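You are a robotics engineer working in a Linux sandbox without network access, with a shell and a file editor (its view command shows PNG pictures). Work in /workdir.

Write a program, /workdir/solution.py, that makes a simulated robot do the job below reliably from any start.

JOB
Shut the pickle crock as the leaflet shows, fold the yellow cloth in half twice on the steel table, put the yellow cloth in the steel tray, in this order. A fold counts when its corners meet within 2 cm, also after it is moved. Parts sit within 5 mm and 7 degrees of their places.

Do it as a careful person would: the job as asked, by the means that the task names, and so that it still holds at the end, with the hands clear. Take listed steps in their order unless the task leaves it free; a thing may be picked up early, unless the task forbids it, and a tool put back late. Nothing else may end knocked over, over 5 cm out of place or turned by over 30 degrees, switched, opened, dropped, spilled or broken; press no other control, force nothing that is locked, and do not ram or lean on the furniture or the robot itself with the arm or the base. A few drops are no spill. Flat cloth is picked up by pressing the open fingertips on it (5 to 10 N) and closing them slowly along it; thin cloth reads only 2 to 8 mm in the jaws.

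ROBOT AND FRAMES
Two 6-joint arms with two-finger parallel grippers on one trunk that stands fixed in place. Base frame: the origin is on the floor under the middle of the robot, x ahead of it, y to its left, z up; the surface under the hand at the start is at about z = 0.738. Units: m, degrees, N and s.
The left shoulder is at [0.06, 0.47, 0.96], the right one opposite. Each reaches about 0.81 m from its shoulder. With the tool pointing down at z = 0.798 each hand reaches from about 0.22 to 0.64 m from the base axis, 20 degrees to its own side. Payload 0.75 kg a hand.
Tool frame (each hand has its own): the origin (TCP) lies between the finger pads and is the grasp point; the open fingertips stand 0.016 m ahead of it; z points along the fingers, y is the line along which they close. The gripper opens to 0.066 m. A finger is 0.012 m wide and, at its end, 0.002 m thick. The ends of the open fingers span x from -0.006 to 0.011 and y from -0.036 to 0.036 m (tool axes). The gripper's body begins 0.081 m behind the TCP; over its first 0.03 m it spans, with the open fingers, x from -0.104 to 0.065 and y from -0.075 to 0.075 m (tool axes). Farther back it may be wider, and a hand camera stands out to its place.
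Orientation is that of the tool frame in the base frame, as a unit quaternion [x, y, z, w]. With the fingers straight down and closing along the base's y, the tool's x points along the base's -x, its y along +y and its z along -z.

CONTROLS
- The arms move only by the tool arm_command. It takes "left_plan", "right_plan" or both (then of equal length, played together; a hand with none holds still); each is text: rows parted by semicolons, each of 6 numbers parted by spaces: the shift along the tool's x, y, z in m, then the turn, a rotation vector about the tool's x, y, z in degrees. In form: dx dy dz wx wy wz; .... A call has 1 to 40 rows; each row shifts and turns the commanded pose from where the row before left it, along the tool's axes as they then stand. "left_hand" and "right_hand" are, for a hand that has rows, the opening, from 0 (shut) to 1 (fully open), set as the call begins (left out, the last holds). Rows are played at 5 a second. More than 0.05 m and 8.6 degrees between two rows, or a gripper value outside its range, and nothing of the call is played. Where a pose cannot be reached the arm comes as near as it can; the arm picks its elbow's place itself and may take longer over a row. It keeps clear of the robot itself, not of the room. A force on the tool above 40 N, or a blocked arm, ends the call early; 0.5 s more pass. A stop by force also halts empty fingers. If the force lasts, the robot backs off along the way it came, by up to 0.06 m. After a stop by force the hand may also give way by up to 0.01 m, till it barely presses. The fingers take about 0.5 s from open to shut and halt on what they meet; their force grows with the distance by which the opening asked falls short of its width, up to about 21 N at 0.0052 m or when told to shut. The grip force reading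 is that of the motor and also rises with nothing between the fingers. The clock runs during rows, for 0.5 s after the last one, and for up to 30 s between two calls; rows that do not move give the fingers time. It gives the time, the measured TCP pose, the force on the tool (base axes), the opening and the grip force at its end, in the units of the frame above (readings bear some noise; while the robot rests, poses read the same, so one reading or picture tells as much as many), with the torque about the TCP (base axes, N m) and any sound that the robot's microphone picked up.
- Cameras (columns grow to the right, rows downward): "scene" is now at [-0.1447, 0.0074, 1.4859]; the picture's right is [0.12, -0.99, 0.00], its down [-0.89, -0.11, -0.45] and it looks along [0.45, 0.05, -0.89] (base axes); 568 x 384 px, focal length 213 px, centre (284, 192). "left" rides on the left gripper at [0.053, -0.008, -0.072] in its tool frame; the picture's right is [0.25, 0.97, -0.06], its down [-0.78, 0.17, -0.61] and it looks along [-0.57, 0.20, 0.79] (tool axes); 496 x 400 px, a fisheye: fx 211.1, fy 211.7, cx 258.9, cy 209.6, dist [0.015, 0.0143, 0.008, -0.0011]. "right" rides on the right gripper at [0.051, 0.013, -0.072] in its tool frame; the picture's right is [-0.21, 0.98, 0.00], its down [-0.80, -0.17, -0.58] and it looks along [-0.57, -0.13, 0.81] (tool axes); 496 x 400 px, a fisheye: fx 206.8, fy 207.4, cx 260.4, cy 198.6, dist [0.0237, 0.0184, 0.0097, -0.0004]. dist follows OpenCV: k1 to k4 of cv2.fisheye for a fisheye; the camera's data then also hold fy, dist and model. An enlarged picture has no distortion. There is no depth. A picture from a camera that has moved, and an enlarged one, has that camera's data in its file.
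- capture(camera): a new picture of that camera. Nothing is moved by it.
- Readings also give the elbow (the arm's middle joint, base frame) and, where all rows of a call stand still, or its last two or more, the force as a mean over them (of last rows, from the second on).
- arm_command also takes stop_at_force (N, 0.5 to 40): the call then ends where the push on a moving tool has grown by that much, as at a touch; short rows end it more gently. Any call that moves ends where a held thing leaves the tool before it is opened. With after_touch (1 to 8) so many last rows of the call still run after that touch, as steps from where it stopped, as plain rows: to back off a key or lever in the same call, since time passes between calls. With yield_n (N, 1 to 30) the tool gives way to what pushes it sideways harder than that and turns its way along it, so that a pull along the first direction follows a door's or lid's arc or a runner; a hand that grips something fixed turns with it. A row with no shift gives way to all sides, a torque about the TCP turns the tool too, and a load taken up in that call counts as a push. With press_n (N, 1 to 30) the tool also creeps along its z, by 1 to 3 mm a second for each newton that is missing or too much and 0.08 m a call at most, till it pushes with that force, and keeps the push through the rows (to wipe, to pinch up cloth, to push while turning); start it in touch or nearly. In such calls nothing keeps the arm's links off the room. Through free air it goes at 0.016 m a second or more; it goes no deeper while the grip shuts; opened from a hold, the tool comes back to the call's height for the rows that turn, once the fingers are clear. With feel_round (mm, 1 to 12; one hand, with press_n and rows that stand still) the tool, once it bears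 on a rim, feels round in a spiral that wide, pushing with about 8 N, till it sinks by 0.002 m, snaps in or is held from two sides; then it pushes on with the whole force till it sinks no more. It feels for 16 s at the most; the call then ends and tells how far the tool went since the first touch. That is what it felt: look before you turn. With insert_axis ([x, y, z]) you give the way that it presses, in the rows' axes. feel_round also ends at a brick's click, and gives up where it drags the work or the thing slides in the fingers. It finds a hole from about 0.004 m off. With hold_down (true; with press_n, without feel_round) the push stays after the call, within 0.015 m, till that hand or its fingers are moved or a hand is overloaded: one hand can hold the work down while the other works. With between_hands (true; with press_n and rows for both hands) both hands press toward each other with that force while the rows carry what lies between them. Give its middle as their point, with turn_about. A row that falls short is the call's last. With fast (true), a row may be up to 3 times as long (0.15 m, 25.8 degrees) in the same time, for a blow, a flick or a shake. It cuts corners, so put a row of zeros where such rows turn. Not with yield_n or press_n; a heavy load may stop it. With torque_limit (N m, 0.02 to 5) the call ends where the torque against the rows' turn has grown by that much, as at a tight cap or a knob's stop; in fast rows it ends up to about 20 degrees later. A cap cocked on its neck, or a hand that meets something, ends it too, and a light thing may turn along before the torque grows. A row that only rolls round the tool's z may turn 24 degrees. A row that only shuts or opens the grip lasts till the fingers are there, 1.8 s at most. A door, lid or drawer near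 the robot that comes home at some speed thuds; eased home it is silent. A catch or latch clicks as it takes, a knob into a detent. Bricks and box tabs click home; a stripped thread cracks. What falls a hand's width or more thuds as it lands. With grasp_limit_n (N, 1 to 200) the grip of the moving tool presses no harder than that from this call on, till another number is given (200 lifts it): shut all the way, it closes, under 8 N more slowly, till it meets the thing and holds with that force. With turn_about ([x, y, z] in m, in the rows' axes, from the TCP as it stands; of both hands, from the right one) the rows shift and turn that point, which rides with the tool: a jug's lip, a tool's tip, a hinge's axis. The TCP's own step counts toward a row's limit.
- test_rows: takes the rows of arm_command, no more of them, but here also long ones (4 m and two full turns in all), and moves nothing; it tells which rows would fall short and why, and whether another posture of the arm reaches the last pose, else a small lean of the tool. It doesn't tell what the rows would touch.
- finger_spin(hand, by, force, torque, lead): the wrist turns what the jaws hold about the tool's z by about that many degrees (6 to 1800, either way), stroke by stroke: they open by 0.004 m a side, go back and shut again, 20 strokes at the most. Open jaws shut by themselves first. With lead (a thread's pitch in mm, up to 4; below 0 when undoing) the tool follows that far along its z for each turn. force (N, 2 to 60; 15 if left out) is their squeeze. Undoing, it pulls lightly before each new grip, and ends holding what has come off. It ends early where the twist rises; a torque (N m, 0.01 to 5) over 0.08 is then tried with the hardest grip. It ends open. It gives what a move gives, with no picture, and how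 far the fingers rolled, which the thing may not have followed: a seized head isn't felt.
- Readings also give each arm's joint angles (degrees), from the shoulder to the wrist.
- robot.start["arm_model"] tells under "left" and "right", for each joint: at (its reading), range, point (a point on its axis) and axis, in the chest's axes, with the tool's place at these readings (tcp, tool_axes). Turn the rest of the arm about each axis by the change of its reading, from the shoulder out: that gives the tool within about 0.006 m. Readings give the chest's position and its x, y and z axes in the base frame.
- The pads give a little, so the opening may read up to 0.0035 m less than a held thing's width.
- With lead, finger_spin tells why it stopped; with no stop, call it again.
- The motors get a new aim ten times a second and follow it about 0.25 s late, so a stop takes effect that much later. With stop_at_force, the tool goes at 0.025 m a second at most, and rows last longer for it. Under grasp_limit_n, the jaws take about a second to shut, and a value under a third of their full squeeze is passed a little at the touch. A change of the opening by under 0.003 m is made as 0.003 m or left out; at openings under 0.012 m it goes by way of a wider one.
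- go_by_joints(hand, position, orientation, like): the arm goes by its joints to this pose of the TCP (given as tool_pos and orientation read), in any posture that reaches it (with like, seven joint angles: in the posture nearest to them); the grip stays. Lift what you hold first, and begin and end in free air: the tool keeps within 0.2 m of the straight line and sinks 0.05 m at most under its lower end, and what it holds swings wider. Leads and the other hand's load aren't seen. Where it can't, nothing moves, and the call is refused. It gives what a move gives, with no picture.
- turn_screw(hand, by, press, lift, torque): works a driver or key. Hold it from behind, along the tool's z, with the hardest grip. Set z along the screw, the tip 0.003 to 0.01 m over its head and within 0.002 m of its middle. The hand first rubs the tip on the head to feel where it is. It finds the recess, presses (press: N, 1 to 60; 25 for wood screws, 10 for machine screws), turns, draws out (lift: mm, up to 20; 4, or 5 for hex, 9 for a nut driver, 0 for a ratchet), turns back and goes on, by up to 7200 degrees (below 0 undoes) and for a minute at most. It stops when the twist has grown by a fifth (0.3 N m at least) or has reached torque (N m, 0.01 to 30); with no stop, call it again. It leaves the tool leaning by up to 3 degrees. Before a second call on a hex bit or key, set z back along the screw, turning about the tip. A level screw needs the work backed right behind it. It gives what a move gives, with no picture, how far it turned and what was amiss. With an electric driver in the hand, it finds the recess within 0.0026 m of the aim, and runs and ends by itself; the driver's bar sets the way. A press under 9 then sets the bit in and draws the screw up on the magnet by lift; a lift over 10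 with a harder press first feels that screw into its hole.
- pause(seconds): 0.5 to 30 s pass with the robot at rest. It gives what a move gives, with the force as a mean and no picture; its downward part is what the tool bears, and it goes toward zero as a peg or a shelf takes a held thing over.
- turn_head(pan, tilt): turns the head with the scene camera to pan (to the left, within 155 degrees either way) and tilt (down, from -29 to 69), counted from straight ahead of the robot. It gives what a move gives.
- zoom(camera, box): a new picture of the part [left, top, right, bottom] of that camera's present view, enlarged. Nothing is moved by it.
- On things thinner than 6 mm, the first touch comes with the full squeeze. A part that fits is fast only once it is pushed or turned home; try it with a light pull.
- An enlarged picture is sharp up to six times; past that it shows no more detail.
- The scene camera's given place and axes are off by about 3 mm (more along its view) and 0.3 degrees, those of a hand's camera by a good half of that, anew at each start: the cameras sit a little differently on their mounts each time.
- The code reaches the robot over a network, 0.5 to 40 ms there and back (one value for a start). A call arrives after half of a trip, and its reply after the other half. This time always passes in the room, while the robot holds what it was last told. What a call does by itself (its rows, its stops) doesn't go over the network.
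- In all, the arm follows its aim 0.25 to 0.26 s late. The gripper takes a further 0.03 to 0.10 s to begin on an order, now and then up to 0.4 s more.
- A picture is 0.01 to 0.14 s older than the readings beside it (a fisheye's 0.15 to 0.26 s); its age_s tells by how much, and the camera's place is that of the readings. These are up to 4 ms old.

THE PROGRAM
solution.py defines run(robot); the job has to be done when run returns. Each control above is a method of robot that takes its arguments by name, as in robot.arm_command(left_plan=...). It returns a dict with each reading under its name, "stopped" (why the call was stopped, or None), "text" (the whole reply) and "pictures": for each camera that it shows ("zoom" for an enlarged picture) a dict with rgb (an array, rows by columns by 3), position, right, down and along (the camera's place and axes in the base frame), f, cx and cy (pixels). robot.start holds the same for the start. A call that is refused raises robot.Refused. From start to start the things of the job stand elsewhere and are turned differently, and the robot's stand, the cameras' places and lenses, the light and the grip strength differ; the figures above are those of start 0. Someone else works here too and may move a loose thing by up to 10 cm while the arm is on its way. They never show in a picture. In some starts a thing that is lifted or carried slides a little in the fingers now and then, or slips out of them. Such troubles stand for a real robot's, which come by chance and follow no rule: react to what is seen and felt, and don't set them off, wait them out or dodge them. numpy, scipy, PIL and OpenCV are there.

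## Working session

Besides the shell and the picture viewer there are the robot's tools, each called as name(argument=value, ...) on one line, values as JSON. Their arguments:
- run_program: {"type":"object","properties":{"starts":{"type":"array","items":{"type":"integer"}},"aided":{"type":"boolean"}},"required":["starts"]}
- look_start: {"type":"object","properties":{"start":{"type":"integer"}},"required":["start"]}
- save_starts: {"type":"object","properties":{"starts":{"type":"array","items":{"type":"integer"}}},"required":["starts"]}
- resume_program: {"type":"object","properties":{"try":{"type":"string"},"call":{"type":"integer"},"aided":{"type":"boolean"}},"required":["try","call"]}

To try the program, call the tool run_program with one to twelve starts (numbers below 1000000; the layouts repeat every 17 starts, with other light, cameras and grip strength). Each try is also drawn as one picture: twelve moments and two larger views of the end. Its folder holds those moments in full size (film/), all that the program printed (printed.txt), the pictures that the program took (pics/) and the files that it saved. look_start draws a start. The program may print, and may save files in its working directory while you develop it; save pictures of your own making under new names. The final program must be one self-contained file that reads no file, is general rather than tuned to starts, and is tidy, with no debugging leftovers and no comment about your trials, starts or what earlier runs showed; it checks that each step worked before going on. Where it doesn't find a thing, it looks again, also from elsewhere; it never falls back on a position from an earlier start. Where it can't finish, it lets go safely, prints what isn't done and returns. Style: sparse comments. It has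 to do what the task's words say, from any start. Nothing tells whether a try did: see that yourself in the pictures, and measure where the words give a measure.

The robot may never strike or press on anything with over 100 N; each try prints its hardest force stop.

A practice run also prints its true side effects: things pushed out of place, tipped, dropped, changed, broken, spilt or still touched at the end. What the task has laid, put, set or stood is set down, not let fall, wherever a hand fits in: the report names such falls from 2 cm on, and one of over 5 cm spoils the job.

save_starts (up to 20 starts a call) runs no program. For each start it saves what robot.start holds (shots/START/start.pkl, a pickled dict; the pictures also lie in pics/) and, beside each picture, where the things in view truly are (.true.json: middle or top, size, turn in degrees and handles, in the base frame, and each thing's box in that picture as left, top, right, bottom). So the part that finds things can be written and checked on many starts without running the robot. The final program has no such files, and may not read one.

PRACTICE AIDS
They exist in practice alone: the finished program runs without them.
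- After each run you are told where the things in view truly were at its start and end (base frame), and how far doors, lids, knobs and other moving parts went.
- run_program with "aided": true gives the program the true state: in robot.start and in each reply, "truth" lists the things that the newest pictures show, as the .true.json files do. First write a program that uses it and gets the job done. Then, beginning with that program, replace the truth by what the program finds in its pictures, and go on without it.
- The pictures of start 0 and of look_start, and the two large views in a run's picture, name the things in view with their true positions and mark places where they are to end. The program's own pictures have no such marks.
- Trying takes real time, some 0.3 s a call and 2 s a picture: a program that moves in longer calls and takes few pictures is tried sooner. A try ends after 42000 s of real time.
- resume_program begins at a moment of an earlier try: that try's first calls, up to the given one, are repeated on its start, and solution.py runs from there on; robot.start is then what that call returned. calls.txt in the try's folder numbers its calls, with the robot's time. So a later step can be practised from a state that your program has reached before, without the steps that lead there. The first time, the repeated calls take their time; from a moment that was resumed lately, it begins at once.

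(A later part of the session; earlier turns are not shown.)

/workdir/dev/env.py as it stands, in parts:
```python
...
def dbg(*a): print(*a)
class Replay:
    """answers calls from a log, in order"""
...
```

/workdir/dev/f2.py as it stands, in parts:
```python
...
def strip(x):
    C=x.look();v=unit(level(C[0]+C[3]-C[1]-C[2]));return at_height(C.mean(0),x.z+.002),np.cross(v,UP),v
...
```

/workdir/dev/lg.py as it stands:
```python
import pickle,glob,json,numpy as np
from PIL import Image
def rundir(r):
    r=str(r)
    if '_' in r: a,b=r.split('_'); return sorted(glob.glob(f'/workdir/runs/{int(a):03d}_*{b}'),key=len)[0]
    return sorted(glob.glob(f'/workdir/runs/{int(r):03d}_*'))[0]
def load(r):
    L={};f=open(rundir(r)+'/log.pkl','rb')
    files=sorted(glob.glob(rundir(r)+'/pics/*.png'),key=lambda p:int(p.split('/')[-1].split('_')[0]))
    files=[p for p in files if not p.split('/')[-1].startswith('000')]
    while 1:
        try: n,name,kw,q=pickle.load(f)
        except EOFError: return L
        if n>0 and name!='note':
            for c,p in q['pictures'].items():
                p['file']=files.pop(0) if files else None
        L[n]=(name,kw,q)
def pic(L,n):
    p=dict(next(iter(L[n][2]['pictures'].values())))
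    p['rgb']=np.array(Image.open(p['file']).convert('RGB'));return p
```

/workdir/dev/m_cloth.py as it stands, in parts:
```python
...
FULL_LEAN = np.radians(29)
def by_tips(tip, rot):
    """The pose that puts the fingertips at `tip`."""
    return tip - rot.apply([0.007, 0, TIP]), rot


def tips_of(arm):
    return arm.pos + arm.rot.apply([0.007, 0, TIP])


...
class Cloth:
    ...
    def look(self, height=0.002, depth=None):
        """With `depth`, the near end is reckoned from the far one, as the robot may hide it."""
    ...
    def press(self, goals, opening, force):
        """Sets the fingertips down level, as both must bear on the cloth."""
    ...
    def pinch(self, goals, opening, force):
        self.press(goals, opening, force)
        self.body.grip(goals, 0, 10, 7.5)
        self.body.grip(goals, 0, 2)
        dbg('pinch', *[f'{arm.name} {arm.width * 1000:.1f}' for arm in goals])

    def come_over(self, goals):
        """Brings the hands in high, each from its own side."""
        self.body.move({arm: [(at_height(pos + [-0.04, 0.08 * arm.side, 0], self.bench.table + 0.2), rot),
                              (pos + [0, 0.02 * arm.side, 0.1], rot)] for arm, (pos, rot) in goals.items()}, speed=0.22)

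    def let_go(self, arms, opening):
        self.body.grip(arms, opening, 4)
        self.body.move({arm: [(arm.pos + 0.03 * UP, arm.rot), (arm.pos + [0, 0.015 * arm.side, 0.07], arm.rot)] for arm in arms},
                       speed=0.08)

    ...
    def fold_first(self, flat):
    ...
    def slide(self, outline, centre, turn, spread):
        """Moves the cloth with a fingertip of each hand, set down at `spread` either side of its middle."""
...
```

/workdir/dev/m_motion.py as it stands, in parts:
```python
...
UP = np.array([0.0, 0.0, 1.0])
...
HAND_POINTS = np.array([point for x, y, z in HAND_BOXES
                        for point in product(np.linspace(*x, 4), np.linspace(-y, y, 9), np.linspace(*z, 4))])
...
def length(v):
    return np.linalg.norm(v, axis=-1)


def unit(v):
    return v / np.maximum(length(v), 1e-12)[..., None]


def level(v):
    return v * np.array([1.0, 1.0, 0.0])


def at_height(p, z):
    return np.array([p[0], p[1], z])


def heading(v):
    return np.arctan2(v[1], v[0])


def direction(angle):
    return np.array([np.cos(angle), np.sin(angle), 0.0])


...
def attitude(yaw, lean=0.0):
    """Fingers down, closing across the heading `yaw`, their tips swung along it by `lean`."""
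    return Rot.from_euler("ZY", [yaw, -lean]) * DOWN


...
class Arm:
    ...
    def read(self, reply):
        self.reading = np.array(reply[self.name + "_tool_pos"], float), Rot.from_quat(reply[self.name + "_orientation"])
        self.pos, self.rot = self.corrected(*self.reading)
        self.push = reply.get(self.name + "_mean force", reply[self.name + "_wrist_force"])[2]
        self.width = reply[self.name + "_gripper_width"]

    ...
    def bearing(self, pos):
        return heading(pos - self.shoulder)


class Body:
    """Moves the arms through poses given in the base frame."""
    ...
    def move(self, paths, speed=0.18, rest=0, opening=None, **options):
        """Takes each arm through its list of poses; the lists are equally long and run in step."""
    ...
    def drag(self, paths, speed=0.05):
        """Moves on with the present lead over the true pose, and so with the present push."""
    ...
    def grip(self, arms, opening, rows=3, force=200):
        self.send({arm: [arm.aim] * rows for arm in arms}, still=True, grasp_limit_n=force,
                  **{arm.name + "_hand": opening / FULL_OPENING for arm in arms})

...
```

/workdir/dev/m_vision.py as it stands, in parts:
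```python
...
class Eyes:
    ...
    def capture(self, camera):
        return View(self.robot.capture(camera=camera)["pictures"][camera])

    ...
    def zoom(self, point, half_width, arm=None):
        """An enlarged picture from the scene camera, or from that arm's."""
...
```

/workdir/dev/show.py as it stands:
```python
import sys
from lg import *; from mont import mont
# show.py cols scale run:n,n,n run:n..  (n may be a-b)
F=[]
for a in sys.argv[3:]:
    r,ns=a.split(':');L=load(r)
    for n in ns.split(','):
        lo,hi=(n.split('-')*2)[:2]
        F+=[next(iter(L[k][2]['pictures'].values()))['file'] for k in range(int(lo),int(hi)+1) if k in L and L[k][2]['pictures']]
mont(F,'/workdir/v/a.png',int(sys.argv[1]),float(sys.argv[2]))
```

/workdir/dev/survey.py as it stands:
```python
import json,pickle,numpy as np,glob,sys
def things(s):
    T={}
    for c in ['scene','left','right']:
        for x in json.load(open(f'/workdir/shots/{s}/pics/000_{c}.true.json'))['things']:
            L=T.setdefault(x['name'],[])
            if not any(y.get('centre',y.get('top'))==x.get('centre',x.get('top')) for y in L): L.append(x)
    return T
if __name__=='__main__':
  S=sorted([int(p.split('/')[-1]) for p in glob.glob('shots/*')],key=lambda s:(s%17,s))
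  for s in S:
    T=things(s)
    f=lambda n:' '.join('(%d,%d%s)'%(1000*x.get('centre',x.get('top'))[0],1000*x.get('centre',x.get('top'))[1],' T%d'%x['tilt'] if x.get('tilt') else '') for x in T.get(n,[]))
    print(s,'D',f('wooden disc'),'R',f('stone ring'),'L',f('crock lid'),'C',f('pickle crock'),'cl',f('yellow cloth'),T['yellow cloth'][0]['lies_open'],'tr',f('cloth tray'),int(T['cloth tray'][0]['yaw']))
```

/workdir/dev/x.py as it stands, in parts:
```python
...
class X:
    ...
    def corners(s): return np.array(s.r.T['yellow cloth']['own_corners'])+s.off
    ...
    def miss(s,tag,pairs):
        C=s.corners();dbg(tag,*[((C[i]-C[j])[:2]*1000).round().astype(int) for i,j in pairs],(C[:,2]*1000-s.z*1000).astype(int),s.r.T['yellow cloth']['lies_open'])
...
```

```bash
cd /workdir/dev; EX='calib\|look' ./dd 28 0 9 10 13 14 15
```

```text
== 0
37 pinch left 2.2 right 2.2
38 pinched [-5.3  7.1] [266.7 390. ] 0.62 true [-135 -131  128  126]
41 hang 0.08 dx [ 11 -14  -1  14] z [45 45 45 45] w [2.2 2.2]
48 FOLD1 [7 3] [6 0] [2 8 1 1] 0.51
60 slid [7.69, 10.42]
65 TURNED [ 3 -5] [ 1 -7] [2 8 1 1] 0.51
78 pinch left 5.9 right 6.5
78 pinched true [ 173 -182 -184  176]
81 hang dx [  7 -29 -15  10] z [40 39  1  7] w [2.4 5.4]
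86 A [-38 -59 -40] [-14 -44 -37] y [  0 -58 -57]
92 graze [-29 -61 -44] [-28 -62 -45] y [ -8 -62 -53]
95 hang dx [  4 -16   1  16] z [43 41  4 10] w [2.4 5.4]
100 A2 [-33 -60 -44] [-26 -56 -42] y [-14 -80 -57]
106 steep [-47 -48 -37] [-23 -53 -36] y [ -9 -79 -56]
112 quick [-36 -62 -42] [-29 -54 -39] y [-19 -86 -59]
118 roll [-28 -55 -41] [-25 -51 -38] y [-17 -86 -58]
124 rollneg [-37 -64 -42] [-29 -53 -39] y [-19 -89 -63]
130 fast [-24 -59 -41] [-24 -54 -39] y [-13 -91 -63]
137 jerk [-29 -60 -41] [-26 -59 -40] y [-14 -90 -62]
140 hang dx [ -2 -21   8  14] z [44 43  5 12] w [2.4 3.5]
145 A3 [-29 -58 -40] [-25 -53 -38] y [-14 -93 -62]
150 FOLD2 [-33 -20] [-58 -90] [-41 -59] [2 4 1 1] 0.3
== 9
37 pinch left 2.1 right 4.9
38 pinched [-3.3 -4.4] [267.1 396.7] 0.58 true [-136 -138  123  125]
41 hang 0.08 dx [-2 -5  6  0] z [39 48 47 41] w [2.1 1.8]
48 FOLD1 [7 4] [3 1] [2 7 1 1] 0.51
57 slid [9.14, 7.0]
62 TURNED [ 1 -3] [ 2 -3] [3 6 1 1] 0.51
76 pinch left 5.9 right 8.4
76 pinched true [ 185 -165 -164  186]
79 hang dx [  5 -33 -26   3] z [25 66 56 18] w [3.8 2.4]
84 A [ 21  18 -16] [ 21  18 -13] y [ 43  41 -11]
90 graze [ 17  18 -13] [ 20  19 -12] y [40 36 -8]
93 hang dx [  8 -31 -23  10] z [26 71 60 20] w [3.8 2.4]
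98 A2 [ 21  21 -16] [ 20  20 -15] y [45 44 -8]
104 steep [-39 -41  -7] [ 24  22 -11] y [52 51  0]
110 quick [ 16  16 -16] [ 17  17 -15] y [49 48 -4]
116 roll [ -2  -7 -29] [ 26  22 -12] y [51 49  0]
122 rollneg [ 12  11 -17] [ 11  10 -16] y [52 51 -6]
128 fast [ 24  19 -15] [ 21  16 -16] y [51 49 -1]
135 jerk [ 19  14 -17] [ 18  12 -17] y [60 57  3]
138 hang dx [  6 -22 -10   8] z [29 65 56 20] w [3.5 2.4]
143 A3 [ 22  18 -17] [ 21  17 -18] y [55 54  3]
148 FOLD2 [21 55] [16 54] [-18   3] [1 6 1 1] 0.28
== 10
37 pinch left 2.5 right 2.0
38 pinched [-7.   2.8] [267.9 391. ] 0.58 true [-136 -134  124  126]
41 hang 0.08 dx [ -7 -21   0  -6] z [42 50 48 43] w [2.3 2. ]
48 FOLD1 [5 4] [4 1] [2 8 1 1] 0.51
58 slid [4.23, 11.42]
63 TURNED [ 3 -3] [ 1 -4] [2 8 1 1] 0.51
78 pinch left 7.5 right 8.7
78 pinched true [ 168 -187 -186  172]
81 hang dx [ -7 -18 -11  -8] z [38 33 29 29] w [6.4 3.9]
86 A [-26 -14 -12] [-18 -15 -12] y [ -4  -4 -10]
92 graze [-28 -18 -13] [-26 -18 -12] y [-5 -3 -8]
95 hang dx [ -8 -21 -14  -9] z [40 34 31 31] w [6.2 3.9]
100 A2 [-22 -12  -9] [-18 -14 -10] y [-4 -2 -6]
106 steep [-55 -43 -15] [-17 -14 -12] y [ 2  3 -7]
112 quick [-25 -14 -11] [-19 -14 -11] y [-9 -7 -5]
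118 roll [-15 -18 -11] [-17 -19 -11] y [-5 -9 -5]
124 rollneg [-27 -16 -13] [-19 -15 -13] y [ 0  1 -6]
130 fast [-23 -20 -12] [-26 -23 -11] y [ 5  4 -5]
137 jerk [-20 -13 -10] [-18 -12  -9] y [ 1  3 -3]
140 hang dx [  2 -22 -14  -6] z [37 36 31 30] w [4.3 3.6]
145 A3 [-16 -14 -10] [-16 -14  -9] y [ 3  1 -2]
150 FOLD2 [-16   3] [-15   0] [-10  -2] [ 1 11  5  3] 0.26
== 13
40 pinch left 0.0 right 0.0
43 EDGE 1 0.024 0.004 10 [286 293 397 393] 0.98
58 pinch left 2.2 right 2.4
61 hang 0.06 dx [-1 -7 -4  8] z [ 53  42 311 299] w [2.2 2.4]
66 EDGE 1 0.03 0.004 10 [232 234 395 386] 0.79
81 pinch left 6.4 right 2.5
82 STOP stopped in row 5 (right hand): the held thing left the tool; the commanded pose is now the measured one
82 SB stopped in row 5 (right hand): the held thing left the tool;
85 EDGE 1 0.03 -0.004 10 [229 236 398 389] 0.79
100 pinch left 0.0 right 8.0
103 EDGE -1 0.024 0.004 10 [225 224 384 386] 0.76
116 pinch left 0.0 right 3.4
119 EDGE -1 0.03 -0.004 10 [222 223 378 388] 0.77
== 14
36 pinch left 3.2 right 8.5
39 hang 0.06 dx [-16 -13  -7  -5] z [ 55  50 328 322] w [2.5 2.2]
44 EDGE 1 0.03 -0.004 10 [220 225 394 378] 0.74
62 pinch left 2.7 right 2.5
65 hang 0.06 dx [-7 -7 -5 -4] z [ 68  54 332 321] w [2.7 2.5]
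70 EDGE 1 0.036 -0.008 10 [220 223 397 377] 0.74
86 pinch left 2.0 right 2.5
89 hang 0.06 dx [-8 -9  0 -8] z [ 80  56 336 319] w [2.  2.5]
94 EDGE 1 0.02 0.004 12 [185 225 394 382] 0.69
== 15
42 pinch left 3.7 right 0.0
45 EDGE -1 0.024 0.004 10 [280 293 390 399] 0.99
62 pinch left 0.0 right 0.7
65 EDGE 1 0.024 0.004 10 [287 290 391 397] 0.99
81 pinch left 0.0 right 0.0
84 EDGE 1 0.024 -0.003 10 [283 287 392 385] 0.97
```

```bash
cd /workdir/dev; python show.py 3 0.8 028_start13:60,61,66 028_start14:38,39,44 028_start0:80,81,150 028_start9:78,79,148
```

```text
(no output)
```

View /workdir/v/a.png

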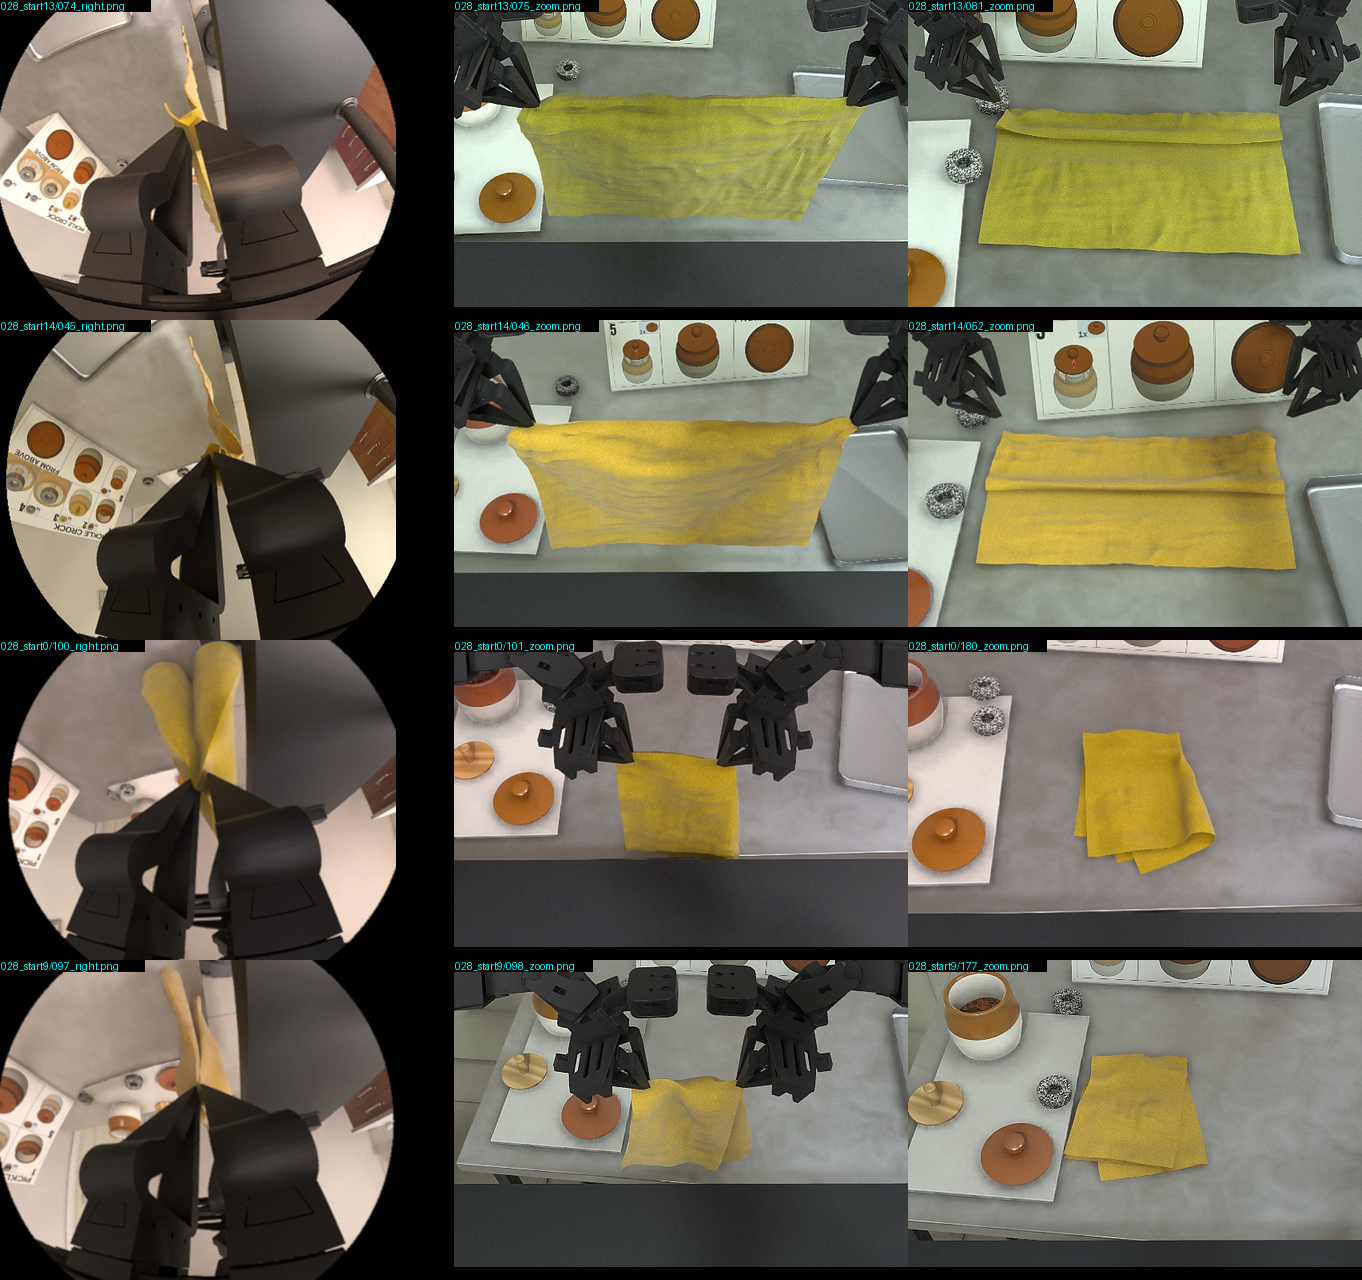

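```bash
cd /workdir/dev
cat > t22.py <<'E'
def I(v): return (np.array(v)*1000).round().astype(int)
def stretch(x):
    c,b=x.c,x.b;C=x.look();far,near=(C[0]+C[3])/2,(C[1]+C[2])/2;u=unit(level(far-near));v=np.cross(UP,u)
    mid=at_height((far+near)/2-.07*v,x.z+.003);gain=(.397-length(far-near))/2+.008
    def pose(arm,s):
        tip=mid+arm.side*(s*u+.012*v)
        return by_tips(tip,Rot.from_rotvec(.45*direction(arm.bearing(tip)-np.pi/2))*attitude(-.4+.5*arm.side))
    goals={arm:pose(arm,.08) for arm in b.arms}
    b.move({arm:[(arm.pos+[0,.08*arm.side,.05],arm.rot)] for arm in b.arms})
    c.come_over(goals);c.press(goals,.004,8);b.drag({arm:[pose(arm,.08+gain)] for arm in goals},.04);c.let_go(goals,.004)
    b.move({arm:[(arm.pos+[0,.1*arm.side,.05],arm.rot)] for arm in b.arms})
def main(x):
    c,B,b=x.c,x.B,x.b;flat=c.look()
    c.fold_first(flat);strip=c.look(.004);x.miss('FOLD1',[(3,0),(2,1)])
    c.slide(strip,np.array([.435,np.clip(.5*flat.centre[1],-.03,.03),strip.centre[2]]),-np.pi/2-.05-strip.yaw,.095*strip.aside-.04*strip.ahead)
    c.look(.004,.397)
    op,F,sq={0:(.042,14,200),9:(.062,14,200),10:(.045,14,200),13:(.042,14,7.5),14:(.065,14,200),15:(.062,14,7.5)}[x.sid]
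    for k in range(7):
        C=x.look();u=unit(level(C[0]+C[3]-C[1]-C[2]));v=np.cross(UP,u);mid=at_height(C.mean(0)-.073*v-.01*u,x.z+.004)
        pre=(I([(C[0]-C[1])@u,(C[3]-C[2])@u]),I(np.r_[(C[3]-C[0])[:2],(C[2]-C[1])[:2]]),round(np.degrees(heading(u))))
        goals={arm:by_tips(mid+.058*arm.side*v,attitude(heading(u)-arm.side*np.pi/2,FULL_LEAN)) for arm in b.arms}
        c.come_over(goals);c.press(goals,op,F);e=I([(tips_of(a)-mid)@u for a in b.arms])
        b.grip(goals,0,10,7.5);b.grip(goals,0,2,sq);w=[a.width for a in b.arms]
        for arm in goals: B.eyes.zoom(tips_of(arm),.04,arm)
        try: b.move({arm:[(p+.045*UP,r)] for arm,(p,r) in goals.items()},speed=.06,rest=5)
        except Setback: dbg('slip')
        for arm in goals: B.eyes.capture(arm.name)
        D=x.look();T=np.mean([tips_of(a) for a in b.arms],0)
        dbg('P',*pre,'e',e,'w',np.array(w+[a.width for a in b.arms])*1000,'d',I([(D[0]+D[1]-2*T)@u,(D[3]+D[2]-2*T)@u]),'in',I((D[3]-D[2]-D[0]+D[1])@u),'sk',I([(D[0]-D[1])@v,(D[3]-D[2])@v]))
        b.move({arm:[(p+.004*UP,r)] for arm,(p,r) in goals.items()},speed=.06);c.let_go(goals,.04);stretch(x)
    c.look(.004,.397)
E
./mk t22.py; MODS='m_motion m_vision m_scene m_cloth' python - <<'E'
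from env import *
from scipy.spatial import cKDTree
b=Body(Replay('28_start0'))
for mx in(.4,.455):
  P=[]
  for arm in b.arms:
    tip=np.array([mx+.08*arm.side,.012*arm.side,.74]);p,r=by_tips(tip,Rot.from_rotvec(.45*direction(arm.bearing(tip)-np.pi/2))*attitude(-.4+.5*arm.side));P.append(p+r.apply(HAND_POINTS))
  print(cKDTree(P[0]).query(P[1])[0].min())
E
```

```text
0.04401980073423502
0.04348882124645263
```

run_program(starts=[0,9,10,13,14,15], aided=true)

```text
start 0: the program ran to its end; ended at 552 s after 360 calls; force stops 0; side effects: none; picture: runs/029_start0/film.png
truly, at the start (base frame, m): wooden disc middle [0.398, 0.345, 0.767], turned -89.0 degrees; stone ring middle [0.528, 0.217, 0.755], turned -78.0 degrees; stone ring middle [0.599, 0.233, 0.752], turned -84.0 degrees; crock lid middle [0.32, 0.242, 0.767], turned -89.0 degrees; yellow cloth middle [0.428, -0.04, 0.739], its own corners [[0.29, 0.163, 0.739], [0.27, -0.233, 0.743], [0.568, -0.244, 0.739], [0.584, 0.153, 0.739]], 100% lying open; steel table top [0.585, -0.041, 0.738], turned -89.0 degrees; cloth tray top [0.464, -0.397, 0.742], turned -103.0 degrees; crock work board middle [0.423, 0.291, 0.742], turned -89.0 degrees; pickle crock middle [0.525, 0.335, 0.796], turned -89.0 degrees
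truly, at the end (base frame, m): wooden disc middle [0.398, 0.345, 0.767], turned -89.0 degrees; stone ring middle [0.528, 0.217, 0.755], turned -78.0 degrees; stone ring middle [0.599, 0.233, 0.752], turned -84.0 degrees; crock lid middle [0.32, 0.242, 0.767], turned -89.0 degrees; yellow cloth middle [0.42, -0.025, 0.741], its own corners [[0.607, 0.058, 0.74], [0.228, 0.04, 0.746], [0.219, 0.028, 0.739], [0.612, 0.057, 0.739]], 50% lying open; steel table top [0.585, -0.041, 0.738], turned -89.0 degrees; cloth tray top [0.464, -0.397, 0.742], turned -103.0 degrees; steel tray middle [0.464, -0.397, 0.749], turned -103.0 degrees; pickle crock middle [0.525, 0.335, 0.796], turned -89.0 degrees; crock work board middle [0.423, 0.291, 0.742], turned -89.0 degrees

start 9: the program ran to its end; ended at 225 s after 142 calls; force stops 0; side effects: drying cloth is still touched; picture: runs/029_start9/film.png
truly, at the start (base frame, m): wooden disc middle [0.426, 0.297, 0.767], turned -110.0 degrees; stone ring middle [0.441, 0.129, 0.755], turned -9.0 degrees; stone ring middle [0.627, 0.124, 0.751], turned 57.0 degrees; crock lid middle [0.338, 0.17, 0.767], turned -95.0 degrees; yellow cloth middle [0.425, -0.126, 0.739], its own corners [[0.296, 0.083, 0.739], [0.258, -0.312, 0.743], [0.555, -0.337, 0.739], [0.59, 0.059, 0.74]], 100% lying open; steel table top [0.569, -0.141, 0.738], turned -95.0 degrees; cloth tray top [0.423, -0.456, 0.742], turned -94.0 degrees; crock work board middle [0.446, 0.207, 0.742], turned -95.0 degrees; pickle crock middle [0.552, 0.239, 0.796], turned -95.0 degrees; steel tray middle [0.423, -0.456, 0.749], turned -94.0 degrees; pickle crock leaflet middle [0.761, -0.095, 0.871], turned -95.0 degrees
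truly, at the end (base frame, m): wooden disc middle [0.426, 0.297, 0.767], turned -110.0 degrees; stone ring middle [0.441, 0.129, 0.755], turned -9.0 degrees; stone ring middle [0.627, 0.124, 0.751], turned 57.0 degrees; crock lid middle [0.338, 0.17, 0.767], turned -95.0 degrees; yellow cloth middle [0.427, -0.025, 0.74], its own corners [[0.622, 0.044, 0.74], [0.247, 0.056, 0.745], [0.24, 0.053, 0.739], [0.625, 0.041, 0.739]], 49% lying open; steel table top [0.569, -0.141, 0.738], turned -95.0 degrees; cloth tray top [0.423, -0.456, 0.742], turned -94.0 degrees; pickle crock leaflet middle [0.761, -0.095, 0.871], turned -95.0 degrees; crock work board middle [0.446, 0.207, 0.742], turned -95.0 degrees; pickle crock middle [0.552, 0.239, 0.796], turned -95.0 degrees; steel tray middle [0.423, -0.456, 0.749], turned -94.0 degrees

start 10: the program ran to its end; ended at 567 s after 355 calls; force stops 0; side effects: none; picture: runs/029_start10/film.png
truly, at the start (base frame, m): wooden disc middle [0.352, 0.491, 0.768], turned -148.0 degrees; stone ring middle [0.457, 0.341, 0.756], turned -83.0 degrees; stone ring middle [0.591, 0.335, 0.755], turned -127.0 degrees; crock lid middle [0.313, 0.35, 0.768], turned -83.0 degrees; yellow cloth middle [0.447, 0.067, 0.74], its own corners [[0.281, 0.248, 0.74], [0.319, -0.146, 0.744], [0.615, -0.114, 0.74], [0.574, 0.281, 0.741]], 100% lying open; steel table top [0.603, 0.094, 0.74], turned -83.0 degrees; cloth tray top [0.457, -0.294, 0.743], turned -89.0 degrees; pickle crock middle [0.508, 0.462, 0.797], turned -83.0 degrees; crock work board middle [0.411, 0.408, 0.743], turned -83.0 degrees; steel tray middle [0.457, -0.294, 0.75], turned -89.0 degrees
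truly, at the end (base frame, m): wooden disc middle [0.352, 0.491, 0.768], turned -148.0 degrees; stone ring middle [0.457, 0.341, 0.756], turned -83.0 degrees; stone ring middle [0.591, 0.335, 0.755], turned -127.0 degrees; crock lid middle [0.313, 0.35, 0.768], turned -83.0 degrees; yellow cloth middle [0.398, 0.067, 0.74], its own corners [[0.583, 0.149, 0.742], [0.208, 0.132, 0.722], [0.213, 0.132, 0.722], [0.597, 0.141, 0.74]], 48% lying open; steel table top [0.603, 0.094, 0.74], turned -83.0 degrees; cloth tray top [0.457, -0.294, 0.743], turned -89.0 degrees; pickle crock middle [0.508, 0.462, 0.797], turned -83.0 degrees; crock work board middle [0.411, 0.408, 0.743], turned -83.0 degrees; steel tray middle [0.457, -0.294, 0.75], turned -89.0 degrees

start 13: the program ran to its end; ended at 163 s after 103 calls; force stops 0; side effects: drying cloth is still touched; picture: runs/029_start13/film.png
truly, at the start (base frame, m): wooden disc middle [0.327, 0.364, 0.776], turned 174.0 degrees; stone ring middle [0.47, 0.175, 0.764], turned 171.0 degrees; stone ring middle [0.6, 0.15, 0.756], turned -88.0 degrees; crock lid middle [0.292, 0.224, 0.776], turned -88.0 degrees; yellow cloth middle [0.404, -0.069, 0.748], its own corners [[0.25, 0.122, 0.748], [0.263, -0.275, 0.752], [0.561, -0.261, 0.748], [0.544, 0.136, 0.748]], 100% lying open; steel table top [0.562, -0.053, 0.747], turned -88.0 degrees; cloth tray top [0.453, -0.405, 0.751], turned -96.0 degrees; crock work board middle [0.394, 0.275, 0.751], turned -88.0 degrees; pickle crock middle [0.495, 0.321, 0.805], turned -88.0 degrees
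truly, at the end (base frame, m): wooden disc middle [0.327, 0.364, 0.776], turned 174.0 degrees; stone ring middle [0.47, 0.175, 0.764], turned 171.0 degrees; stone ring middle [0.6, 0.15, 0.756], turned -88.0 degrees; crock lid middle [0.292, 0.224, 0.776], turned -88.0 degrees; yellow cloth middle [0.432, -0.032, 0.749], its own corners [[0.623, 0.041, 0.749], [0.241, 0.045, 0.754], [0.242, 0.044, 0.748], [0.626, 0.039, 0.748]], 50% lying open; steel table top [0.562, -0.053, 0.747], turned -88.0 degrees; cloth tray top [0.453, -0.405, 0.751], turned -96.0 degrees; pickle crock leaflet middle [0.779, 0.045, 0.88], turned -93.0 degrees; crock work board middle [0.394, 0.275, 0.751], turned -88.0 degrees; pickle crock middle [0.495, 0.321, 0.805], turned -88.0 degrees; steel tray middle [0.453, -0.405, 0.758], turned -96.0 degrees

start 14: the program ran to its end; ended at 227 s after 141 calls; force stops 0; side effects: drying cloth is still touched; picture: runs/029_start14/film.png
truly, at the start (base frame, m): wooden disc middle [0.376, 0.424, 0.762], turned -57.0 degrees; stone ring middle [0.636, 0.227, 0.742], turned 176.0 degrees; stone ring middle [0.467, 0.24, 0.75], turned 176.0 degrees; crock lid middle [0.315, 0.282, 0.762], turned -93.0 degrees; yellow cloth middle [0.383, -0.01, 0.734], its own corners [[0.251, 0.197, 0.734], [0.22, -0.198, 0.738], [0.517, -0.218, 0.734], [0.545, 0.178, 0.735]], 100% lying open; steel table top [0.558, -0.02, 0.734], turned -93.0 degrees; cloth tray top [0.372, -0.345, 0.737], turned -84.0 degrees; pickle crock middle [0.527, 0.359, 0.791], turned -93.0 degrees; crock work board middle [0.422, 0.323, 0.737], turned -93.0 degrees; steel tray middle [0.372, -0.345, 0.744], turned -84.0 degrees; pickle crock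 leaflet middle [0.743, -0.065, 0.866], turned -84.0 degrees
truly, at the end (base frame, m): wooden disc middle [0.376, 0.424, 0.762], turned -57.0 degrees; stone ring middle [0.636, 0.227, 0.742], turned 176.0 degrees; stone ring middle [0.467, 0.24, 0.75], turned 176.0 degrees; crock lid middle [0.315, 0.282, 0.762], turned -93.0 degrees; yellow cloth middle [0.43, -0.013, 0.737], its own corners [[0.618, 0.03, 0.736], [0.271, 0.086, 0.738], [0.268, 0.084, 0.734], [0.619, 0.028, 0.734]], 45% lying open; steel table top [0.558, -0.02, 0.734], turned -93.0 degrees; cloth tray top [0.372, -0.345, 0.737], turned -84.0 degrees; pickle crock leaflet middle [0.743, -0.065, 0.866], turned -84.0 degrees; steel tray middle [0.372, -0.345, 0.744], turned -84.0 degrees; crock work board middle [0.422, 0.323, 0.737], turned -93.0 degrees; pickle crock middle [0.527, 0.359, 0.791], turned -93.0 degrees

start 15: the program ran to its end; ended at 583 s after 365 calls; force stops 0; side effects: none; picture: runs/029_start15/film.png
truly, at the start (base frame, m): wooden disc middle [0.378, 0.405, 0.765], turned -88.0 degrees; stone ring middle [0.437, 0.264, 0.753], turned -109.0 degrees; stone ring middle [0.518, 0.269, 0.753], turned -73.0 degrees; crock lid middle [0.302, 0.3, 0.765], turned -88.0 degrees; yellow cloth middle [0.397, 0.006, 0.737], its own corners [[0.24, 0.195, 0.737], [0.259, -0.201, 0.741], [0.556, -0.184, 0.737], [0.535, 0.213, 0.738]], 100% lying open; steel table top [0.572, 0.021, 0.736], turned -88.0 degrees; cloth tray top [0.423, -0.313, 0.74], turned -85.0 degrees; pickle crock middle [0.506, 0.396, 0.794], turned -88.0 degrees; crock work board middle [0.404, 0.35, 0.74], turned -88.0 degrees; steel tray middle [0.423, -0.313, 0.747],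 turned -85.0 degrees
truly, at the end (base frame, m): wooden disc middle [0.378, 0.405, 0.765], turned -88.0 degrees; stone ring middle [0.437, 0.264, 0.753], turned -109.0 degrees; stone ring middle [0.518, 0.269, 0.753], turned -73.0 degrees; crock lid middle [0.302, 0.3, 0.765], turned -88.0 degrees; yellow cloth middle [0.426, 0.018, 0.739], its own corners [[0.623, 0.071, 0.737], [0.248, 0.121, 0.741], [0.26, 0.122, 0.737], [0.633, 0.03, 0.737]], 50% lying open; steel table top [0.572, 0.021, 0.736], turned -88.0 degrees; cloth tray top [0.423, -0.313, 0.74], turned -85.0 degrees; pickle crock middle [0.506, 0.396, 0.794], turned -88.0 degrees; crock work board middle [0.404, 0.35, 0.74], turned -88.0 degrees; steel tray middle [0.423, -0.313, 0.747], turned -85.0 degrees
```

```bash
cd /workdir/dev; EX='calib\|look\|slid\|pinch' ./dd 29 0 9 10 13 14 15
```

```text
== 0
42 hang 0.08 dx [  1 -15   0   4] z [44 45 43 43] w [2.4 2.4]
49 FOLD1 [7 5] [4 2] [2 8 1 1] 0.51
88 P [393 396] [ 5 -5  2 -4] 2 e [1 2] w [2.7 6.2 2.4 3.8] d [22 19] in 16 sk [ 6 15]
132 P [381 396] [ 7 -3 -8 -9] 2 e [2 3] w [4.1 4.3 2.7 4.3] d [25 18] in 18 sk [-1 11]
171 P [373 393] [  7  -3 -13 -13] 2 e [3 3] w [2.4 4.1 2.4 4.1] d [22 17] in 19 sk [ 4 18]
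213 P [377 394] [  6  -3 -11 -11] 1 e [2 3] w [2.4 3.8 2.4 3.5] d [22 18] in 16 sk [ 0 12]
256 P [380 393] [ 6 -2 -7 -7] 1 e [1 3] w [2.4 7.  2.4 2.7] d [23 12] in 22 sk [ 5 25]
294 P [378 395] [  4  -1 -12 -14] 3 e [0 3] w [4.1 3.8 2.7 3.8] d [19 16] in 12 sk [ 9 18]
337 P [380 393] [ 4 -1 -8 -8] 3 e [2 4] w [3.  2.7 2.7 2.7] d [22  9] in 23 sk [ 3 25]
== 9
44 hang 0.08 dx [-4 -5  9 -2] z [37 48 48 39] w [1.8 1.8]
51 FOLD1 [6 3] [6 0] [2 7 1 1] 0.52
87 P [388 390] [ 2 -2  0 -6] 3 e [1 1] w [2.8 7.3 2.8 3.2] d [25 30] in 4 sk [3 1]
126 P [385 388] [ 4 -4  1 -2] 2 e [2 2] w [3.2 2.8 2.8 2.8] d [31 27] in 12 sk [-8 -7]
142 STOP ['left hand out of reach, approached as far as the arm can: row 6 (row 6: joint 2 at its end (1 is at the shoulder); short by 0.004 m and 0.0 degrees)']
142 n move
    self.send({arm: poses[first:first + 40] for arm, poses in rows.items()}, **options)
    ~~~~~~~~~^^^^^^^^^^^^^^^^^^^^^^^^^^^^^^^^^^^^^^^^^^^^^^^^^^^^^^^^^^^^^^^^^^^^^^^^^^
  File "solution.py", line 170, in send
    raise Setback(reply["stopped"] or "a pose is out of reach")
<run_path>.Setback: a pose is out of reach

== 10
42 hang 0.08 dx [ -8 -19   6  -6] z [44 53 52 45] w [2.1 2.1]
49 FOLD1 [4 3] [4 0] [2 8 1 1] 0.51
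86 P [394 397] [ 3 -3  0 -5] 2 e [1 0] w [4.2 4.2 4.  4. ] d [26 29] in 5 sk [-16 -15]
125 P [389 393] [ 4 -2  0 -4] -2 e [2 2] w [4.2 4.2 4.2 4. ] d [18 23] in 3 sk [3 4]
168 P [386 389] [ 4 -2  1 -2] -1 e [ 3 -1] w [4.6 4.3 4.2 4.3] d [24 27] in 5 sk [-6 -7]
209 P [386 390] [ 4 -1  0 -1] -1 e [4 0] w [6.1 6.6 4.2 4.2] d [ 3 19] in 16 sk [17  5]
249 P [377 386] [ 12 -12   3  -1] -1 e [4 1] w [3.2 6.2 2.7 4. ] d [ 3 13] in 20 sk [21 15]
292 P [374 389] [ 14 -11  -2  -6] 3 e [6 2] w [4.  6.5 3.6 4.2] d [14 25] in 18 sk [-12 -21]
332 P [373 388] [ 16 -10   1  -3] 2 e [2 0] w [4.2 4.  4.  3.9] d [ 6 21] in 15 sk [ 5 -4]
== 13
41 hang 0.08 dx [ 1 -4  3  4] z [36 46 45 36] w [2.5 2.3]
48 FOLD1 [2 3] [2 0] [2 7 1 1] 0.51
85 P [394 396] [ 3 -2  1 -1] 2 e [0 1] w [5.8 8.2 2.8 4.8] d [27 30] in 2 sk [-9 -8]
103 STOP ['left hand out of reach, approached as far as the arm can: row 5 (row 5: joint 2 at its end (1 is at the shoulder); short by 0.003 m and 0.0 degrees)']
103 n move
    self.send({arm: poses[first:first + 40] for arm, poses in rows.items()}, **options)
    ~~~~~~~~~^^^^^^^^^^^^^^^^^^^^^^^^^^^^^^^^^^^^^^^^^^^^^^^^^^^^^^^^^^^^^^^^^^^^^^^^^^
  File "solution.py", line 170, in send
    raise Setback(reply["stopped"] or "a pose is out of reach")
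<run_path>.Setback: a pose is out of reach

== 14
41 hang 0.08 dx [1 1 7 3] z [44 54 54 44] w [2. 2.]
48 FOLD1 [2 1] [ 3 -2] [2 5 1 1] 0.51
84 P [388 391] [ 1 -1 -2 -3] 5 e [-1  0] w [11.5  2.5 11.2  2.2] d [36 36] in 4 sk [-42 -41]
125 P [383 386] [ 0 -1 -3 -3] -6 e [2 2] w [12.5  4.  12.   3.5] d [22 21] in 3 sk [-8 -8]
141 STOP ['left hand out of reach, approached as far as the arm can: row 4 (row 4: joint 2 at its end (1 is at the shoulder); short by 0.004 m and 0.0 degrees)']
141 n move
    self.send({arm: poses[first:first + 40] for arm, poses in rows.items()}, **options)
    ~~~~~~~~~^^^^^^^^^^^^^^^^^^^^^^^^^^^^^^^^^^^^^^^^^^^^^^^^^^^^^^^^^^^^^^^^^^^^^^^^^^
  File "solution.py", line 170, in send
    raise Setback(reply["stopped"] or "a pose is out of reach")
<run_path>.Setback: a pose is out of reach

== 15
42 hang 0.08 dx [ 4 -7 -2  6] z [40 48 45 41] w [2. 2.]
49 FOLD1 [12  4] [4 2] [3 7 1 1] 0.51
91 P [393 395] [ 5 -8  3 -4] 2 e [2 4] w [14.3 20.9 13.  12.1] d [19 17] in 19 sk [-10 -11]
136 P [378 395] [  9 -12  -8  -9] -1 e [3 5] w [16.9  4.6  4.   4. ] d [28 27] in 19 sk [-33 -38]
175 P [375 396] [ 10 -14 -10  -7] -8 e [1 3] w [14.7 10.6  4.2  3.7] d [15 31] in 22 sk [ 6 -9]
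220 P [378 382] [  6 -15   5   1] -10 e [2 0] w [12.3  6.8  4.   3.5] d [13 29] in 7 sk [  4 -12]
261 P [380 380] [  1 -17   6   1] -14 e [0 1] w [12.3 13.9  4.2  3.3] d [ 2 32] in 24 sk [44  9]
304 P [372 378] [  6 -37   7   0] -11 e [0 1] w [ 3.5 13.4  3.5 12.3] d [-1 25] in 22 sk [29 -7]
343 P [376 386] [ 10 -41   8  -1] -12 e [3 0] w [ 4.  13.4  4.  12.1] d [-4 28] in 16 sk [30 -7]
```

```bash
cd /workdir/dev; python - <<'E'
from survey import things
import numpy as np
for l in range(17):
    T={}
    for s in range(l,77,17):
        t=things(s);T.update(t if isinstance(t,dict) else {q['name']:q for q in t})
    f=[v for k,v in T.items() if 'leaflet' in str(k)];tb=[v for k,v in T.items() if 'steel table' in str(k)][0]
    if l==0: print(f[:1],tb)
    if f: f=f[0];print(l,f['centre'],[v for k,v in f.items() if 'turn' in k or 'yaw' in k])
E
```

```text
[] [{'name': 'steel table', 'top': [0.585, -0.041, 0.738], 'size': [0.962, 0.712], 'yaw': -89.0}]Traceback (most recent call last):
  File "<stdin>", line 9, in <module>
TypeError: list indices must be integers or slices, not str
```

```bash
cd /workdir/dev; python - <<'E'
from survey import things
from lg import *
import os
F={}
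for s in range(77):
    for k,v in things(s).items():
        if 'leaflet' in k: F[s%17]=v[0]
for d in glob.glob('/workdir/runs/0[12]*'):
    l=int(d.split('start')[1])%17
    if l in F or not os.path.exists(d+'/log.pkl'): continue
    for n,(nm,k,q) in load(d.split('/')[-1]).items():
        for t in q.get('truth') or []:
            if 'leaflet' in t['name']: F[l]=t
E='.229 .244 .214 .281 .308 .249 .299 .285 .282 .213 .247 .251 .254 .206 .202 .216 .315'.split()
for l in sorted(F): print(l,E[l],F[l]['centre'],F[l]['yaw'],round(F[l]['centre'][0]-.11,3))
print(F[l])
E
```

```text
0 .229 [0.78, -0.05, 0.871] -95.0 0.67
1 .244 [0.78, 0.067, 0.88] -102.0 0.67
2 .214 [0.706, -0.128, 0.869] -88.0 0.596
3 .281 [0.848, 0.08, 0.867] -78.0 0.738
4 .308 [0.874, 0.067, 0.869] -80.0 0.764
5 .249 [0.733, -0.114, 0.879] -83.0 0.623
6 .299 [0.807, -0.094, 0.876] -79.0 0.697
7 .285 [0.832, -0.04, 0.868] -70.0 0.722
8 .282 [0.796, -0.046, 0.869] -77.0 0.686
9 .213 [0.761, -0.095, 0.871] -95.0 0.651
10 .247 [0.798, 0.184, 0.872] -85.0 0.688
11 .251 [0.787, -0.095, 0.88] -104.0 0.677
12 .254 [0.806, -0.008, 0.882] -91.0 0.696
13 .206 [0.779, 0.045, 0.88] -93.0 0.669
14 .202 [0.743, -0.065, 0.866] -84.0 0.633
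15 .216 [0.732, -0.032, 0.869] -85.0 0.622
16 .315 [0.85, -0.017, 0.875] -100.0 0.74
{'name': 'pickle crock leaflet', 'centre': [0.85, -0.017, 0.875], 'size': [0.42, 0.193, 0.265], 'yaw': -100.0, 'tilt': 0, 'foot_top_z': [0.743, 1.008]}
```

```bash
cd /workdir/dev; cat > t23.py <<'E'
def I(v): return (np.array(v)*1000).round().astype(int)
def carry(x,strip,op,inside,toe,roll,F=13):
    c,B,b=x.c,x.B,x.b
    mid=strip.corners[[1,2]].mean(0)-(op/2+inside)*strip.ahead
    goals={arm:by_tips(mid+.058*arm.side*strip.aside,attitude(strip.yaw-arm.side*(np.pi/2-toe),FULL_LEAN)) for arm in b.arms}
    def go(*st,speed=.07,rest=2): b.move({arm:[by_tips(np.array([q[0],q[1]+.059*arm.side,x.z+q[2]]),Rot.from_euler('y',-q[3])*attitude(-arm.side*(np.pi/2-toe),FULL_LEAN)) for q in st] for arm in b.arms},speed=speed,rest=rest)
    def log(tag):
        B.eyes.capture('left');B.eyes.zoom(np.array([.42,mid[1],x.z+.05]),.27);C=x.corners();T=tips_of(b.left)
        dbg(tag,'T',I(T-[0,0,x.z]),*[I(C[i]-at_height(T,x.z)) for i in range(4)],np.array([a.width*1000 for a in b.arms]));return C
    c.come_over(goals);c.pinch(goals,op,F);log('pinched');X,Y=mid[:2];X=min(X,.56)
    go((mid[0],Y,.03,0),(X,Y,.13,roll),(X-.05,Y,.14,roll));C=log('up')
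    E=(C[1]+C[2])/2;T=E[0]+op+inside;Y=E[1]-.074
    go((T+.11,Y,.125,roll),(T+.045,Y,.06,roll));log('mid')
    go((T+.01,Y,.025,roll),(T-.012,Y,.014,roll));log('down')
    b.grip(goals,.025,4);go((T-.04,Y,.05,roll),(T-.04,Y,.09,roll));c.let_go(goals,.025);c.look(.008);x.miss(f'FOLD2 {op} {inside} {toe} {roll}',[(0,2),(1,2),(3,2)])
def main(x):
    c,B,b=x.c,x.B,x.b;flat=c.look()
    P={0:(.044,-.004,0,.45),9:(.044,.002,0,.45),10:(.036,-.004,0,.45),13:(.044,-.004,.35,.3),14:(.05,-.008,0,.5),16:(.044,-.004,.35,.3)}[x.sid]
    c.fold_first(flat);strip=c.look(.004);x.miss('FOLD1',[(3,0),(2,1)])
    c.slide(strip,np.array([.39 if P[2] else .365,np.clip(.3*flat.centre[1],-.02,.02),strip.centre[2]]),-np.pi/2-.05-strip.yaw,.095*strip.aside-.04*strip.ahead)
    carry(x,c.look(.004,.397),*P)
E
./mk t23.py; python - <<'E'
import pickle,numpy as np
s=pickle.load(open('/workdir/shots/0/start.pkl','rb'));print(s['arm_model']['right']['point'][:2],s['chest position'])
E
```

```text
[[0.06, -0.47, -0.0481], [0.06, -0.47, 0.0]] [-0.0, -0.0001, 0.9599]
```

```bash
cd /workdir/dev; python - <<'E'
s=open('t23.py').read()
s=s.replace("    c.slide(strip,np.array([.39 if P[2] else .365,","    xm=max(.395,B.near_edge+.125);strip.centre=strip.centre+(xm-(.4 if P[2] else .365))*strip.aside\n    c.slide(strip,np.array([xm,")
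open('t23.py','w').write(s)
E
./mk t23.py
```

```text
(no output)
```

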